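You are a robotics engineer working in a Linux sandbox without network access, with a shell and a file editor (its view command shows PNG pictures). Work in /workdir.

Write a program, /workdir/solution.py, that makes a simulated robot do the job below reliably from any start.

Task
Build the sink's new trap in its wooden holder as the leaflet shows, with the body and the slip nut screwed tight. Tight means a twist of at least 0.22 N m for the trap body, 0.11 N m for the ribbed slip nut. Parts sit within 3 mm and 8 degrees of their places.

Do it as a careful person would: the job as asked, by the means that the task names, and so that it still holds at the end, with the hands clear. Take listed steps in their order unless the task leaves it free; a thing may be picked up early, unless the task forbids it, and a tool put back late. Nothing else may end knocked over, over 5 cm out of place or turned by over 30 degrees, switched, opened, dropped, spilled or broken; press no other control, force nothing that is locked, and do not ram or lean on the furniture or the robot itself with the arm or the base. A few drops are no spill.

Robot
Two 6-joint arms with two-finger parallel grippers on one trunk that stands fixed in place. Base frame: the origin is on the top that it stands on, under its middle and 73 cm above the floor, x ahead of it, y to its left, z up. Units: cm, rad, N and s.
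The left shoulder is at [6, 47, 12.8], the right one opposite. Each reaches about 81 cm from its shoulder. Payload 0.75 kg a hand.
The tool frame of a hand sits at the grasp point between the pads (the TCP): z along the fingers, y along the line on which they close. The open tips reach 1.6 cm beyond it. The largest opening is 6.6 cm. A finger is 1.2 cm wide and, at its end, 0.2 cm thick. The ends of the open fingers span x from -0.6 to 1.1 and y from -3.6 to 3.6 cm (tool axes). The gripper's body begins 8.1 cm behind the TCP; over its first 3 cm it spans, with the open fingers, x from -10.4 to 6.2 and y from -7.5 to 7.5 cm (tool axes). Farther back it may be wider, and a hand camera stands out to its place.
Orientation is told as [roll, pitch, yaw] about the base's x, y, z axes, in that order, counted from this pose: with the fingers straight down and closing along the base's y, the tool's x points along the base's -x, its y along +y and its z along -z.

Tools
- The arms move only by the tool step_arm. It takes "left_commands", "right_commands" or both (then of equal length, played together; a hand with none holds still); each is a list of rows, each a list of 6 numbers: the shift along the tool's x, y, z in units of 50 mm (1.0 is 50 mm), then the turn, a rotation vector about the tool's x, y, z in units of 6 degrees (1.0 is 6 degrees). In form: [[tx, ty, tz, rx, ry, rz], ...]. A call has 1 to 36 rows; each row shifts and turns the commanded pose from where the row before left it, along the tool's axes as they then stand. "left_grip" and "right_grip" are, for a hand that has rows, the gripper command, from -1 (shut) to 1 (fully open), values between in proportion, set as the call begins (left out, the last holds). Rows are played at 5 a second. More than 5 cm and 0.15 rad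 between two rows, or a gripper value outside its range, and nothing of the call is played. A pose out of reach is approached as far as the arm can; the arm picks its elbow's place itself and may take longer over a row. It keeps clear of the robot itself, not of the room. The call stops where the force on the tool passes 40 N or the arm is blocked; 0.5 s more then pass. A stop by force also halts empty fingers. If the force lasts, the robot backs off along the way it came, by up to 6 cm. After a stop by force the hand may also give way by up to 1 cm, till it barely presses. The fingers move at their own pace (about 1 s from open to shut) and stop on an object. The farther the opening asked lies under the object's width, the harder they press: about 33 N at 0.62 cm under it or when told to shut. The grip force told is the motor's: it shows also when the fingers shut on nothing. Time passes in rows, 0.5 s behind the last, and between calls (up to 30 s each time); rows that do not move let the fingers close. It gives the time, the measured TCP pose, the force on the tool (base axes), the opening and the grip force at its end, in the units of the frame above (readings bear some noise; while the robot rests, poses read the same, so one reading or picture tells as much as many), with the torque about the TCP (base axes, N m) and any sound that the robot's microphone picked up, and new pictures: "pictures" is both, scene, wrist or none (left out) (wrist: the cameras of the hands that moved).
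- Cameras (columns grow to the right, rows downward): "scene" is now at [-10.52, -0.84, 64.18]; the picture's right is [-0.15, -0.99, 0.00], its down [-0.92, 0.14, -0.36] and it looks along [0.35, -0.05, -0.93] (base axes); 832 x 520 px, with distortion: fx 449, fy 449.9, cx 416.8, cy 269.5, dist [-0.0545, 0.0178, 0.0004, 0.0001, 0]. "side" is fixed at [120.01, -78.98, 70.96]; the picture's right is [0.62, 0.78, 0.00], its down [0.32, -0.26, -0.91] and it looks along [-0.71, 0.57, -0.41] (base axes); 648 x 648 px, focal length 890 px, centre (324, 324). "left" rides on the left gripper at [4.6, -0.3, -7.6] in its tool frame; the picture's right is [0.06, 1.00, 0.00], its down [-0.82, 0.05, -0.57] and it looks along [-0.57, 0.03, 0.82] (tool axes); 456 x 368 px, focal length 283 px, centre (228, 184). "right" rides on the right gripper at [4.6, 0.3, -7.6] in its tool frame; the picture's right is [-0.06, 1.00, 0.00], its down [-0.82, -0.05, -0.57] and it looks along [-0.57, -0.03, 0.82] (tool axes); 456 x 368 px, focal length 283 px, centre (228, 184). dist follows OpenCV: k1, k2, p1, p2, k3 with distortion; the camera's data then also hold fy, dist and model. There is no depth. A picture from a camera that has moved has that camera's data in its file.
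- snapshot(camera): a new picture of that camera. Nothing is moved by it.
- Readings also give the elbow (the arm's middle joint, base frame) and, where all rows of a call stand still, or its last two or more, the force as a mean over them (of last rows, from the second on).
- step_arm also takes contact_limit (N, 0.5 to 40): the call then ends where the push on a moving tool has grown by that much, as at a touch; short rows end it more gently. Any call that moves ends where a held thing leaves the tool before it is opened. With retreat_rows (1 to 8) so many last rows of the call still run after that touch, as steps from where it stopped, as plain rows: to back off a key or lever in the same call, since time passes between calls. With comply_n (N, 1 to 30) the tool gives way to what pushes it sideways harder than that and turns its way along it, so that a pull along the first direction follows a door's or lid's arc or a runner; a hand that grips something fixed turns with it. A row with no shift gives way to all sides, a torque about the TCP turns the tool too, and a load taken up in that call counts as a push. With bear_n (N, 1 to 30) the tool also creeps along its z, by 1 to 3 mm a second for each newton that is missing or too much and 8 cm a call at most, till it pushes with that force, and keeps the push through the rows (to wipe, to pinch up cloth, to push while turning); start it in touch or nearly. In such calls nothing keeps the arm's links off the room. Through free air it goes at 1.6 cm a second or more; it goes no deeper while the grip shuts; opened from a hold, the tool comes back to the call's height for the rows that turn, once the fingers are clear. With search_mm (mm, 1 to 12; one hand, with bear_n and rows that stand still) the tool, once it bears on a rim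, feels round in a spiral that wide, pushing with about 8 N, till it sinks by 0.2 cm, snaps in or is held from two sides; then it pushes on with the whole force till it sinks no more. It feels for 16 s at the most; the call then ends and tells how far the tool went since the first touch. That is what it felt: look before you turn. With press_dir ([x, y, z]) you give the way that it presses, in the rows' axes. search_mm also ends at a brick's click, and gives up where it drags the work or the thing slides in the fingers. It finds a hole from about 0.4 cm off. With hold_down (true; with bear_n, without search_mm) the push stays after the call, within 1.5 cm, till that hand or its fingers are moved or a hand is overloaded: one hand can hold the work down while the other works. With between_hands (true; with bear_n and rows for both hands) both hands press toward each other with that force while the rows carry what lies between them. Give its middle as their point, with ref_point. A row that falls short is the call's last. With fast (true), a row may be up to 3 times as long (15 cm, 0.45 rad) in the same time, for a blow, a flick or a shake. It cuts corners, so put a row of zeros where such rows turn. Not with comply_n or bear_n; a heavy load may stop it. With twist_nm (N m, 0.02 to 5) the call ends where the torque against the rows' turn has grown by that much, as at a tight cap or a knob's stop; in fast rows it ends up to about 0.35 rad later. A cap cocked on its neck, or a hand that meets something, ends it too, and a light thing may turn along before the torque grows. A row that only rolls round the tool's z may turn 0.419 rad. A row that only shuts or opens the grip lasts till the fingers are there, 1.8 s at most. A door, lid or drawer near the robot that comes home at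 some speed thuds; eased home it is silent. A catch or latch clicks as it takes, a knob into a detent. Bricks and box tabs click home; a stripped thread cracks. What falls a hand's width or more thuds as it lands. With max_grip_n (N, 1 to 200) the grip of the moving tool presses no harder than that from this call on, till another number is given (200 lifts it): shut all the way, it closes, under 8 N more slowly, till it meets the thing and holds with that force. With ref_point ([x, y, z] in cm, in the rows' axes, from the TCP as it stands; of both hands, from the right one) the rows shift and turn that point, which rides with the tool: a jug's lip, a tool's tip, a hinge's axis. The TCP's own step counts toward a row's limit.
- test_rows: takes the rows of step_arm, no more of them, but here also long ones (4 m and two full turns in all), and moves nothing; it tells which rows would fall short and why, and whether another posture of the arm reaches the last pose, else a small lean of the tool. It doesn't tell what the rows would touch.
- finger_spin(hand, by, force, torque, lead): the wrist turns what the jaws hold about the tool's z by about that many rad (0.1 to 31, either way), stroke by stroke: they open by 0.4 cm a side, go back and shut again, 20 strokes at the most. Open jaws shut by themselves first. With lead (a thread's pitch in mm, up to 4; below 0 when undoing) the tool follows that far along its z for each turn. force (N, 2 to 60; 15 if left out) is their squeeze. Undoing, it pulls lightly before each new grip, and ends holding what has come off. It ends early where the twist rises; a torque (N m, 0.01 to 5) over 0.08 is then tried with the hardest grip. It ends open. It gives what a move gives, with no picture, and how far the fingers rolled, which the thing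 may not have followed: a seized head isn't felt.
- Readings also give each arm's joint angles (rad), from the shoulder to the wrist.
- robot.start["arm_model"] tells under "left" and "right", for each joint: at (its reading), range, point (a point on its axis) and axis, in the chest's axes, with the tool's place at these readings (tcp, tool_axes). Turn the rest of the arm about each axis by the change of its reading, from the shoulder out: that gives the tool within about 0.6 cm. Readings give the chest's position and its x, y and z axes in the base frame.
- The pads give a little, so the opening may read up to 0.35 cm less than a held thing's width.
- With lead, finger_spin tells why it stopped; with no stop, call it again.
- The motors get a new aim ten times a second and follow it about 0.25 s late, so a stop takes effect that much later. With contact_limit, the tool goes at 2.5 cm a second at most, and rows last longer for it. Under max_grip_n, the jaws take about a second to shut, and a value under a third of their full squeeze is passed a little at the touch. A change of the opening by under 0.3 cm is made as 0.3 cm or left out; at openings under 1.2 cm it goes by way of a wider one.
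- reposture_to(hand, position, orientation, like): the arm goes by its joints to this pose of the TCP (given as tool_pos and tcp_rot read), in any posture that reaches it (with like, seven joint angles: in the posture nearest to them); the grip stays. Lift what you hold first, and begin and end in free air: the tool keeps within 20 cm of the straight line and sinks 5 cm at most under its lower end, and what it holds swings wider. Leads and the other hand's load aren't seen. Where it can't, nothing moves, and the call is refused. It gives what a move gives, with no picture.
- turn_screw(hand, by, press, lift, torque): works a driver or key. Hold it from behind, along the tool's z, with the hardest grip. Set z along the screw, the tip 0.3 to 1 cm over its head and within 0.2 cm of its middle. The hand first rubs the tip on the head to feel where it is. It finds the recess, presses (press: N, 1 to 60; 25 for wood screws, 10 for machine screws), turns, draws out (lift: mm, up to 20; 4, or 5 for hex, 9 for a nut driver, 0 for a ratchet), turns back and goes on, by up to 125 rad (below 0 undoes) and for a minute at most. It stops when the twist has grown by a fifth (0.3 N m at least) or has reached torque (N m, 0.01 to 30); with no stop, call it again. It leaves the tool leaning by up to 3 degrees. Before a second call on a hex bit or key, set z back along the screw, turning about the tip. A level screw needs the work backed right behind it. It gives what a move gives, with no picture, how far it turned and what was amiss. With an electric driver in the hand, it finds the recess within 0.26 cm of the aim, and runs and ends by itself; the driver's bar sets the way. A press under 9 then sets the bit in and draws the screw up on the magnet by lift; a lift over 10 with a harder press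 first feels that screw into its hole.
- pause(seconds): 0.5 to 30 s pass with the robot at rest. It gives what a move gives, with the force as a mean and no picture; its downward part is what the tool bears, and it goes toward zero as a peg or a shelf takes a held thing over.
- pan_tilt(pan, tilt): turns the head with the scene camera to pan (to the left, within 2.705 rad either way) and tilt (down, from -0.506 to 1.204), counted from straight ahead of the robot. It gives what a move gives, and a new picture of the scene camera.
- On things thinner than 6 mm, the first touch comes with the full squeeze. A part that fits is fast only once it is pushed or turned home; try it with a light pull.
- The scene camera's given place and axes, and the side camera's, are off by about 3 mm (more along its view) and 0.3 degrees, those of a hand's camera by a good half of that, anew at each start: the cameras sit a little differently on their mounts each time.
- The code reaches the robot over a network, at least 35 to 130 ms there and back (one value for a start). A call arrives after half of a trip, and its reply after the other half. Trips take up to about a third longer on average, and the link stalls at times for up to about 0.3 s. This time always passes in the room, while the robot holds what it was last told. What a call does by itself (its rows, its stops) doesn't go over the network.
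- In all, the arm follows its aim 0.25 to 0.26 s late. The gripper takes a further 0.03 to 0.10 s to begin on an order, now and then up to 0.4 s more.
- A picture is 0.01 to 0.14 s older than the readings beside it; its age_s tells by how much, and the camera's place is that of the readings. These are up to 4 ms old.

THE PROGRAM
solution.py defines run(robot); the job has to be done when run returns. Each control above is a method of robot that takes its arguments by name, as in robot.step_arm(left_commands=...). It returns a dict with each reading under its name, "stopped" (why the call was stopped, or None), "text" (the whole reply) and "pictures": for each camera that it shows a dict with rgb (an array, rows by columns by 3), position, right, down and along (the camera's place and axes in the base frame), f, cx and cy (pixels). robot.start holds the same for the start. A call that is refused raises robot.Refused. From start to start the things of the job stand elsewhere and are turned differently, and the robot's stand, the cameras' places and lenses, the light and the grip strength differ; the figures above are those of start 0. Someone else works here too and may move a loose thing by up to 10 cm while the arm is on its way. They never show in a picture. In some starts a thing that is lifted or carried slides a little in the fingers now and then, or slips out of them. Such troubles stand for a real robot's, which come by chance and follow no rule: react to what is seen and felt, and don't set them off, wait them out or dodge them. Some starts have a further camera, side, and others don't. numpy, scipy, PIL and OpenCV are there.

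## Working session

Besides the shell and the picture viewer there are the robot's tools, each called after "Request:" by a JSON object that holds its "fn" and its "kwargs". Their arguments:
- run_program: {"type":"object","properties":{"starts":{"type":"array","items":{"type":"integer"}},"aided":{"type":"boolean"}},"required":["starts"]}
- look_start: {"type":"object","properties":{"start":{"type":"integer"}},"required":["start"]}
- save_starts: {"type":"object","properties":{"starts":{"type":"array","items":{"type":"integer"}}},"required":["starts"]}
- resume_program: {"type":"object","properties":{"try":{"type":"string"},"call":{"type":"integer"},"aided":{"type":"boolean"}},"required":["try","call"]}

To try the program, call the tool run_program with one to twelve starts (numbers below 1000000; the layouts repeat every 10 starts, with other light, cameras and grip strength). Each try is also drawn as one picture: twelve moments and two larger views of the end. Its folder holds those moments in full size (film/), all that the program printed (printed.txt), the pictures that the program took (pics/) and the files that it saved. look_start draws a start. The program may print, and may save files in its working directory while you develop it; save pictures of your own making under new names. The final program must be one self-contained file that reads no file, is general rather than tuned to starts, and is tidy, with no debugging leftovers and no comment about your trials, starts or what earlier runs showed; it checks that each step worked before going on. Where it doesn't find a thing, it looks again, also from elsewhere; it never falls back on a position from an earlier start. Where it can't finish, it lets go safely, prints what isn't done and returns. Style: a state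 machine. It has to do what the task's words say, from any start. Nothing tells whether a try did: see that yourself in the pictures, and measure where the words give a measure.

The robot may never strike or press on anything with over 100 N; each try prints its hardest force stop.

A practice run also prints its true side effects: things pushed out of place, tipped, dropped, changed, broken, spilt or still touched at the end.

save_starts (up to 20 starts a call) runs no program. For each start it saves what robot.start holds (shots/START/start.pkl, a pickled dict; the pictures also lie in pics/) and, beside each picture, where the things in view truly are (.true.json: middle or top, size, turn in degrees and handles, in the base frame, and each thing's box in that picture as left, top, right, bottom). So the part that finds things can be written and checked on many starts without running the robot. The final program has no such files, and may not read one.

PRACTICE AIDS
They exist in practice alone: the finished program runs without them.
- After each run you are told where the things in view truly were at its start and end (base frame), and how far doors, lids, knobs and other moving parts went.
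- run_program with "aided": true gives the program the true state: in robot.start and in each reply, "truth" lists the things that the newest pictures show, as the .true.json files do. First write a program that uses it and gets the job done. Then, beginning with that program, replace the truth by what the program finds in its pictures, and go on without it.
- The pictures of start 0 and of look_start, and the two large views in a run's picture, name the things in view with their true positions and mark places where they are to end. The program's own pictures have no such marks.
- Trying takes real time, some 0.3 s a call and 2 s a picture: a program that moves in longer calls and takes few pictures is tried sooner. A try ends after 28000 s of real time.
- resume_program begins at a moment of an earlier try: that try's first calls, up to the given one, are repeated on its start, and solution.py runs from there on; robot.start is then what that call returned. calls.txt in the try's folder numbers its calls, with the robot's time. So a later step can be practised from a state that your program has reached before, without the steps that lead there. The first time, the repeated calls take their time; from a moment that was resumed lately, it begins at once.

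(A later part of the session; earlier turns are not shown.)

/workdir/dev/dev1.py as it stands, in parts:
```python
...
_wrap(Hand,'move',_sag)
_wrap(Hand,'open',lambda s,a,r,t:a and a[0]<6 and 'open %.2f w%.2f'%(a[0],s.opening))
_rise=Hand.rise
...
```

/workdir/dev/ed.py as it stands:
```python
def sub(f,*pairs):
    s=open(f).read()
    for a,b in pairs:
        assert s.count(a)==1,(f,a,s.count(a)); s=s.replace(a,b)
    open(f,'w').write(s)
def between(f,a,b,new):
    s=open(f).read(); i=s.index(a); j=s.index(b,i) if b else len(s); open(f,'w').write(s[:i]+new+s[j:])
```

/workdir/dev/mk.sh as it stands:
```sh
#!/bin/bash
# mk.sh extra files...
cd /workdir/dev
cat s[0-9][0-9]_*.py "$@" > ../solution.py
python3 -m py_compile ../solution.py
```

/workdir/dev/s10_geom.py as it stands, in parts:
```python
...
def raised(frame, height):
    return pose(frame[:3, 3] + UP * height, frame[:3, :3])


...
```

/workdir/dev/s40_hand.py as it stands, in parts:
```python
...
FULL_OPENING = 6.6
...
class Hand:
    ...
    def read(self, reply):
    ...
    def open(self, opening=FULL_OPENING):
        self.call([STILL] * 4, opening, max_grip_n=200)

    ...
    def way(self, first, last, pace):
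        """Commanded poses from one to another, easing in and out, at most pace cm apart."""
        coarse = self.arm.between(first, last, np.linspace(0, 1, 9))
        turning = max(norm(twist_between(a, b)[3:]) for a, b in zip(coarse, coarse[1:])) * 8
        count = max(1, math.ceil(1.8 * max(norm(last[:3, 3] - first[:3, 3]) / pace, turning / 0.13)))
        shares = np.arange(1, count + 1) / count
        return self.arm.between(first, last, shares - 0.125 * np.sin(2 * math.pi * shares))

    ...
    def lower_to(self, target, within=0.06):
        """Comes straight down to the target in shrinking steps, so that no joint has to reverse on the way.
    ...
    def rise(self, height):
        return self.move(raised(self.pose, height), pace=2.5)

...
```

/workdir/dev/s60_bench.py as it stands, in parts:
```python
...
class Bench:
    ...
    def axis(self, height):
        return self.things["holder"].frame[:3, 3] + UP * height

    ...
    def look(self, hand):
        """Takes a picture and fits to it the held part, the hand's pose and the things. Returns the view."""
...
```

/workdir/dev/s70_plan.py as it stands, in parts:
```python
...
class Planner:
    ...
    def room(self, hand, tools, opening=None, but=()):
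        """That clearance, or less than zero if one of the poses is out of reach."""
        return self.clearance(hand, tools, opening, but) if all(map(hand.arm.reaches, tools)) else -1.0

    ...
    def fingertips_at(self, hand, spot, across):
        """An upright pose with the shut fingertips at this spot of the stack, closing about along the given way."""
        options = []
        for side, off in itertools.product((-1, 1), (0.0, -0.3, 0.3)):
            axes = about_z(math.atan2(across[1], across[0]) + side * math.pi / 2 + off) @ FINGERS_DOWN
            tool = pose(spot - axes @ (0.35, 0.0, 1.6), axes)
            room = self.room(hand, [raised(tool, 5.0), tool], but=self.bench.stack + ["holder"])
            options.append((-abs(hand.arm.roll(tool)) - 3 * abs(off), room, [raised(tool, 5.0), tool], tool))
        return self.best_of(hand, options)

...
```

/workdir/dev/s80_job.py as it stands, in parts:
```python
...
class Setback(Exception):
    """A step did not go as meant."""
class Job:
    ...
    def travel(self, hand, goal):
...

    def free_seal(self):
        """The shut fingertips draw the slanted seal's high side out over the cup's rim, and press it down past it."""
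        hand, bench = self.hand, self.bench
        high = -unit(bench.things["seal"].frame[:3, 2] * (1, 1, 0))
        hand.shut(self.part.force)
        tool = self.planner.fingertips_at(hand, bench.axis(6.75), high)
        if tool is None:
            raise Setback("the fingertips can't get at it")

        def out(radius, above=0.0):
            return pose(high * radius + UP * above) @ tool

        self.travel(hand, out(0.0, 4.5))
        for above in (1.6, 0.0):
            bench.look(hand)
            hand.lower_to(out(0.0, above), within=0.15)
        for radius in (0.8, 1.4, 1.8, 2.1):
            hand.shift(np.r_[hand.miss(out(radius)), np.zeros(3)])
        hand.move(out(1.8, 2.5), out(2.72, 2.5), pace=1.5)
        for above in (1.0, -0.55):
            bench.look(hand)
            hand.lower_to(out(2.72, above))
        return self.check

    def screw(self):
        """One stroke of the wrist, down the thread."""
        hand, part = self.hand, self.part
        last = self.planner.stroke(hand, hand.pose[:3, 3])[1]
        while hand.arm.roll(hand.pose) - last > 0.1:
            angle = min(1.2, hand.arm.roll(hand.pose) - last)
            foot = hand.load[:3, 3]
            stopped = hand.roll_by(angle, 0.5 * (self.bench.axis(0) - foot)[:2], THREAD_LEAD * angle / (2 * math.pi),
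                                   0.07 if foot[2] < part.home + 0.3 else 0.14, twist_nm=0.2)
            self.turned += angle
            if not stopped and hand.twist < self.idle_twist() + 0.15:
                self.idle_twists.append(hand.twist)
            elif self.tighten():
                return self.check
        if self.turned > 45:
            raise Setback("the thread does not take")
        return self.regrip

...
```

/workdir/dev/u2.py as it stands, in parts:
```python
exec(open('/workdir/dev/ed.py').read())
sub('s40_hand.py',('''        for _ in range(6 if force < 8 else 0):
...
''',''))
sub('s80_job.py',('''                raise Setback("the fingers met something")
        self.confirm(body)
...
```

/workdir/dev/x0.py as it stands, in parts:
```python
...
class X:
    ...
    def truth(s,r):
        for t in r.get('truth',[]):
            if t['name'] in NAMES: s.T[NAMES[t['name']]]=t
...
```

View /workdir/v/m.jpg

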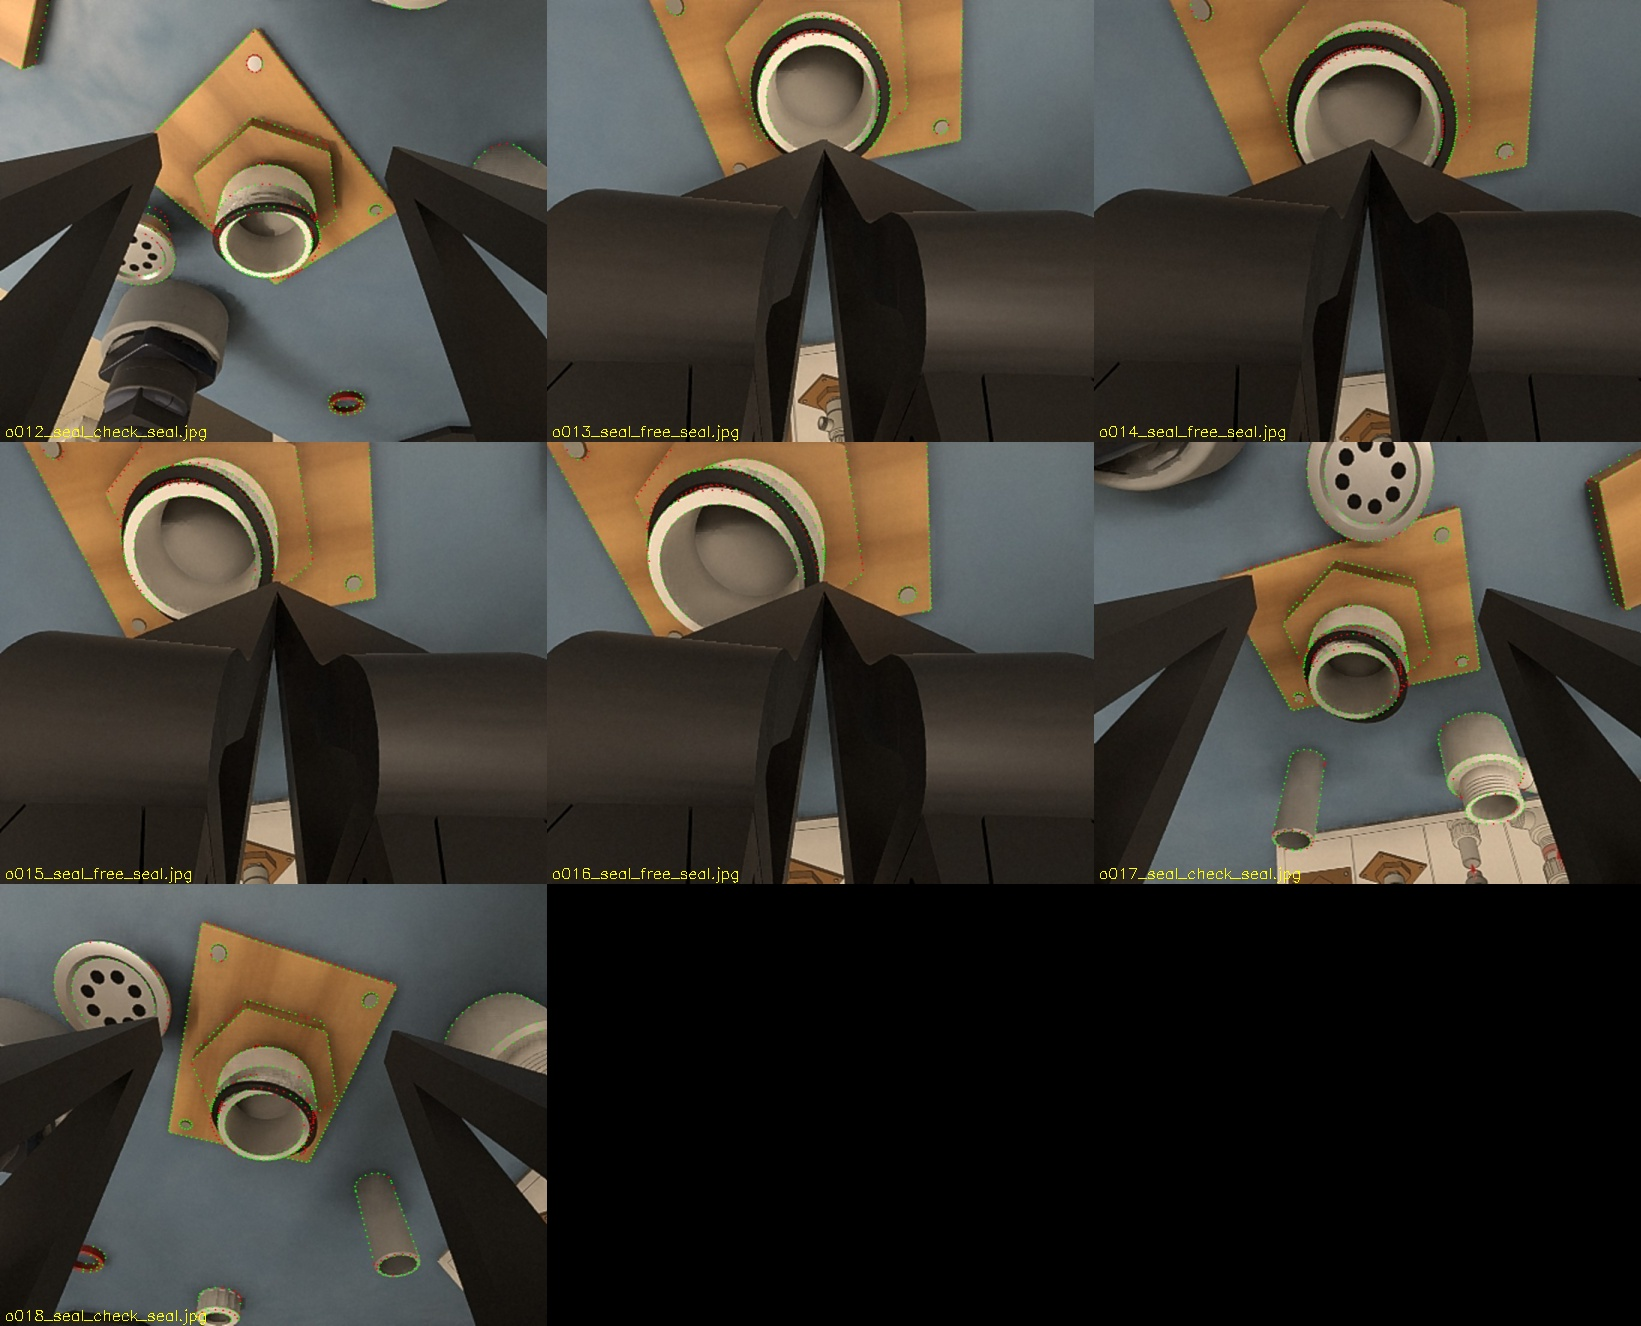

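```bash
cd /workdir/dev; cat > /tmp/e.py <<'EOF'
exec(open('/workdir/dev/ed.py').read())
between('s80_job.py','    def free_seal(self):','    def screw(self):','''    def free_seal(self):
        """The fingers spread inside the slanted seal to centre it, then press it level and down past the cup's rim."""
        hand, bench = self.hand, self.bench
        hand.open(1.2)
        tool = self.planner.fingertips_at(hand, bench.axis(6.72), bench.things["seal"].frame[:3, 2])
        if tool is None:
            raise Setback("the fingertips can't get at it")
        self.travel(hand, raised(tool, 4.5))
        for above in (1.6, 0.0):
            bench.look(hand)
            hand.lower_to(raised(tool, above))
        for opening in (2.8, 3.6, 4.2):
            hand.open(opening)
        hand.rise(3.0)
        hand.open(5.25)
        for above in (1.0, -0.6):
            bench.look(hand)
            hand.lower_to(raised(tool, above))
        return self.check

''')
sub('s70_plan.py',('''"""An upright pose with the shut fingertips at this spot of the stack, closing about along the given way."""''','''"""An upright pose with the fingertips on both sides of this spot of the stack, closing about along the given way."""'''),
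('''room = self.room(hand, [raised(tool, 5.0), tool], but=self.bench.stack + ["holder"])''','''room = self.room(hand, [raised(tool, 5.0), tool], FULL_OPENING, but=self.bench.stack + ["holder"])'''))
sub('dev1.py',("'open %.2f w%.2f'%(a[0],s.opening)","'open %.2f w%.2f %s'%(a[0],s.opening,[s.robot.truth.get('seal',{}).get(k) for k in('centre','tilt')])"))
EOF
python3 /tmp/e.py; ./mk.sh dev0.py dev1.py; cat > queue.txt <<'EOF'
61
dict(y=-0.45)
dict(y=0.8,x=-0.5)
dict(x=-0.14)
dict(x=0.3)
dict(x=1.1,z=1.0)
dict(y=-0.9,x=-0.7,z=1.5)
EOF
```

```text
(no output)
```

Request:
{"fn": "resume_program", "kwargs": {"try": "045_start133", "call": 72, "aided": true}}

```text
start 133: the program ran to its end; ended at 776 s after 312 calls; force stops 0; side effects: trap cup is still touched; picture: runs/062_start133/film.png
truly, at the start (base frame, cm): trap cup middle [10.3, 32.3, 3.0], turned 32.0 degrees; black seal middle [14.7, 21.6, 1.4], turned -74.0 degrees; inlet pipe middle [28.4, -3.9, 3.8], turned -33.0 degrees; red washer middle [3.7, -23.0, 0.4], turned -175.0 degrees; steel waste fitting middle [7.1, 8.3, 2.0], turned -96.0 degrees; trap body middle [30.1, 12.2, 3.4], turned 54.0 degrees; ribbed slip nut middle [19.5, -28.3, 1.2], turned 127.0 degrees; trap leaflet middle [49.5, 8.7, 13.3], turned -89.0 degrees; seal rest middle [14.7, 21.6, 0.6], turned -74.0 degrees
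truly, at the end (base frame, cm): trap cup middle [24.4, 36.1, 23.2], turned 80.0 degrees; black seal middle [24.5, 36.2, 25.7], turned -113.0 degrees; inlet pipe middle [28.4, -3.9, 3.8], turned -33.0 degrees; red washer middle [3.7, -23.0, 0.4], turned -175.0 degrees; steel waste fitting middle [7.1, 8.3, 2.0], turned -96.0 degrees; trap body middle [30.1, 12.2, 3.4], turned 54.0 degrees; ribbed slip nut middle [19.5, -28.3, 1.2], turned 127.0 degrees; seal rest middle [14.6, 21.8, 0.6], turned -74.0 degrees; trap leaflet middle [49.5, 8.7, 13.3], turned -89.0 degrees
setback while at check_seal (seal): it is not on the cup
setback while at choose (seal): no hand can get at it
setback while at choose (seal): no hand can get at it
not done: seal
not done: body
not done: pipe
not done: washer
not done: nut
not done: fitting
```

Request:
{"fn": "resume_program", "kwargs": {"try": "045_start133", "call": 72, "aided": true}}

```text
start 133: the program ran to its end; ended at 830 s after 332 calls; force stops 0; side effects: trap cup is still touched; picture: runs/063_start133/film.png
truly, at the start (base frame, cm): trap cup middle [10.3, 32.3, 3.0], turned 32.0 degrees; black seal middle [14.7, 21.6, 1.4], turned -74.0 degrees; inlet pipe middle [28.4, -3.9, 3.8], turned -33.0 degrees; red washer middle [3.7, -23.0, 0.4], turned -175.0 degrees; steel waste fitting middle [7.1, 8.3, 2.0], turned -96.0 degrees; trap body middle [30.1, 12.2, 3.4], turned 54.0 degrees; ribbed slip nut middle [19.5, -28.3, 1.2], turned 127.0 degrees; trap leaflet middle [49.5, 8.7, 13.3], turned -89.0 degrees; seal rest middle [14.7, 21.6, 0.6], turned -74.0 degrees
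truly, at the end (base frame, cm): trap cup middle [24.8, 36.3, 23.6], turned 36.0 degrees; black seal middle [24.7, 36.2, 26.2], turned -158.0 degrees; inlet pipe middle [28.4, -3.9, 3.8], turned -33.0 degrees; red washer middle [3.7, -23.0, 0.4], turned -175.0 degrees; steel waste fitting middle [7.1, 8.3, 2.0], turned -96.0 degrees; trap body middle [30.1, 12.2, 3.4], turned 54.0 degrees; ribbed slip nut middle [19.5, -28.3, 1.2], turned 127.0 degrees; seal rest middle [14.6, 21.8, 0.6], turned -74.0 degrees; trap leaflet middle [49.5, 8.7, 13.3], turned -89.0 degrees
setback while at check_seal (seal): it is not on the cup
setback while at choose (seal): no hand can get at it
not done: seal
not done: body
not done: pipe
not done: washer
not done: nut
not done: fitting
```

Request:
{"fn": "resume_program", "kwargs": {"try": "045_start133", "call": 72, "aided": true}}

```text
start 133: the program ran to its end; ended at 665 s after 264 calls; force stops 0; side effects: trap cup is still touched; picture: runs/064_start133/film.png
truly, at the start (base frame, cm): trap cup middle [10.3, 32.3, 3.0], turned 32.0 degrees; black seal middle [14.7, 21.6, 1.4], turned -74.0 degrees; inlet pipe middle [28.4, -3.9, 3.8], turned -33.0 degrees; red washer middle [3.7, -23.0, 0.4], turned -175.0 degrees; steel waste fitting middle [7.1, 8.3, 2.0], turned -96.0 degrees; trap body middle [30.1, 12.2, 3.4], turned 54.0 degrees; ribbed slip nut middle [19.5, -28.3, 1.2], turned 127.0 degrees; trap leaflet middle [49.5, 8.7, 13.3], turned -89.0 degrees; seal rest middle [14.7, 21.6, 0.6], turned -74.0 degrees
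truly, at the end (base frame, cm): trap cup middle [24.1, 35.8, 23.3], turned 59.0 degrees; black seal middle [24.2, 35.9, 25.9], turned -135.0 degrees; inlet pipe middle [28.4, -3.9, 3.8], turned -33.0 degrees; red washer middle [3.7, -23.0, 0.4], turned -175.0 degrees; steel waste fitting middle [7.1, 8.3, 2.0], turned -96.0 degrees; trap body middle [30.1, 12.2, 3.4], turned 54.0 degrees; ribbed slip nut middle [19.5, -28.3, 1.2], turned 127.0 degrees; seal rest middle [14.6, 21.8, 0.6], turned -74.0 degrees; trap leaflet middle [49.5, 8.7, 13.3], turned -89.0 degrees
setback while at check_seal (seal): it is not on the cup
setback while at choose (seal): no hand can get at it
setback while at choose (seal): no hand can get at it
not done: seal
not done: body
not done: pipe
not done: washer
not done: nut
not done: fitting
```

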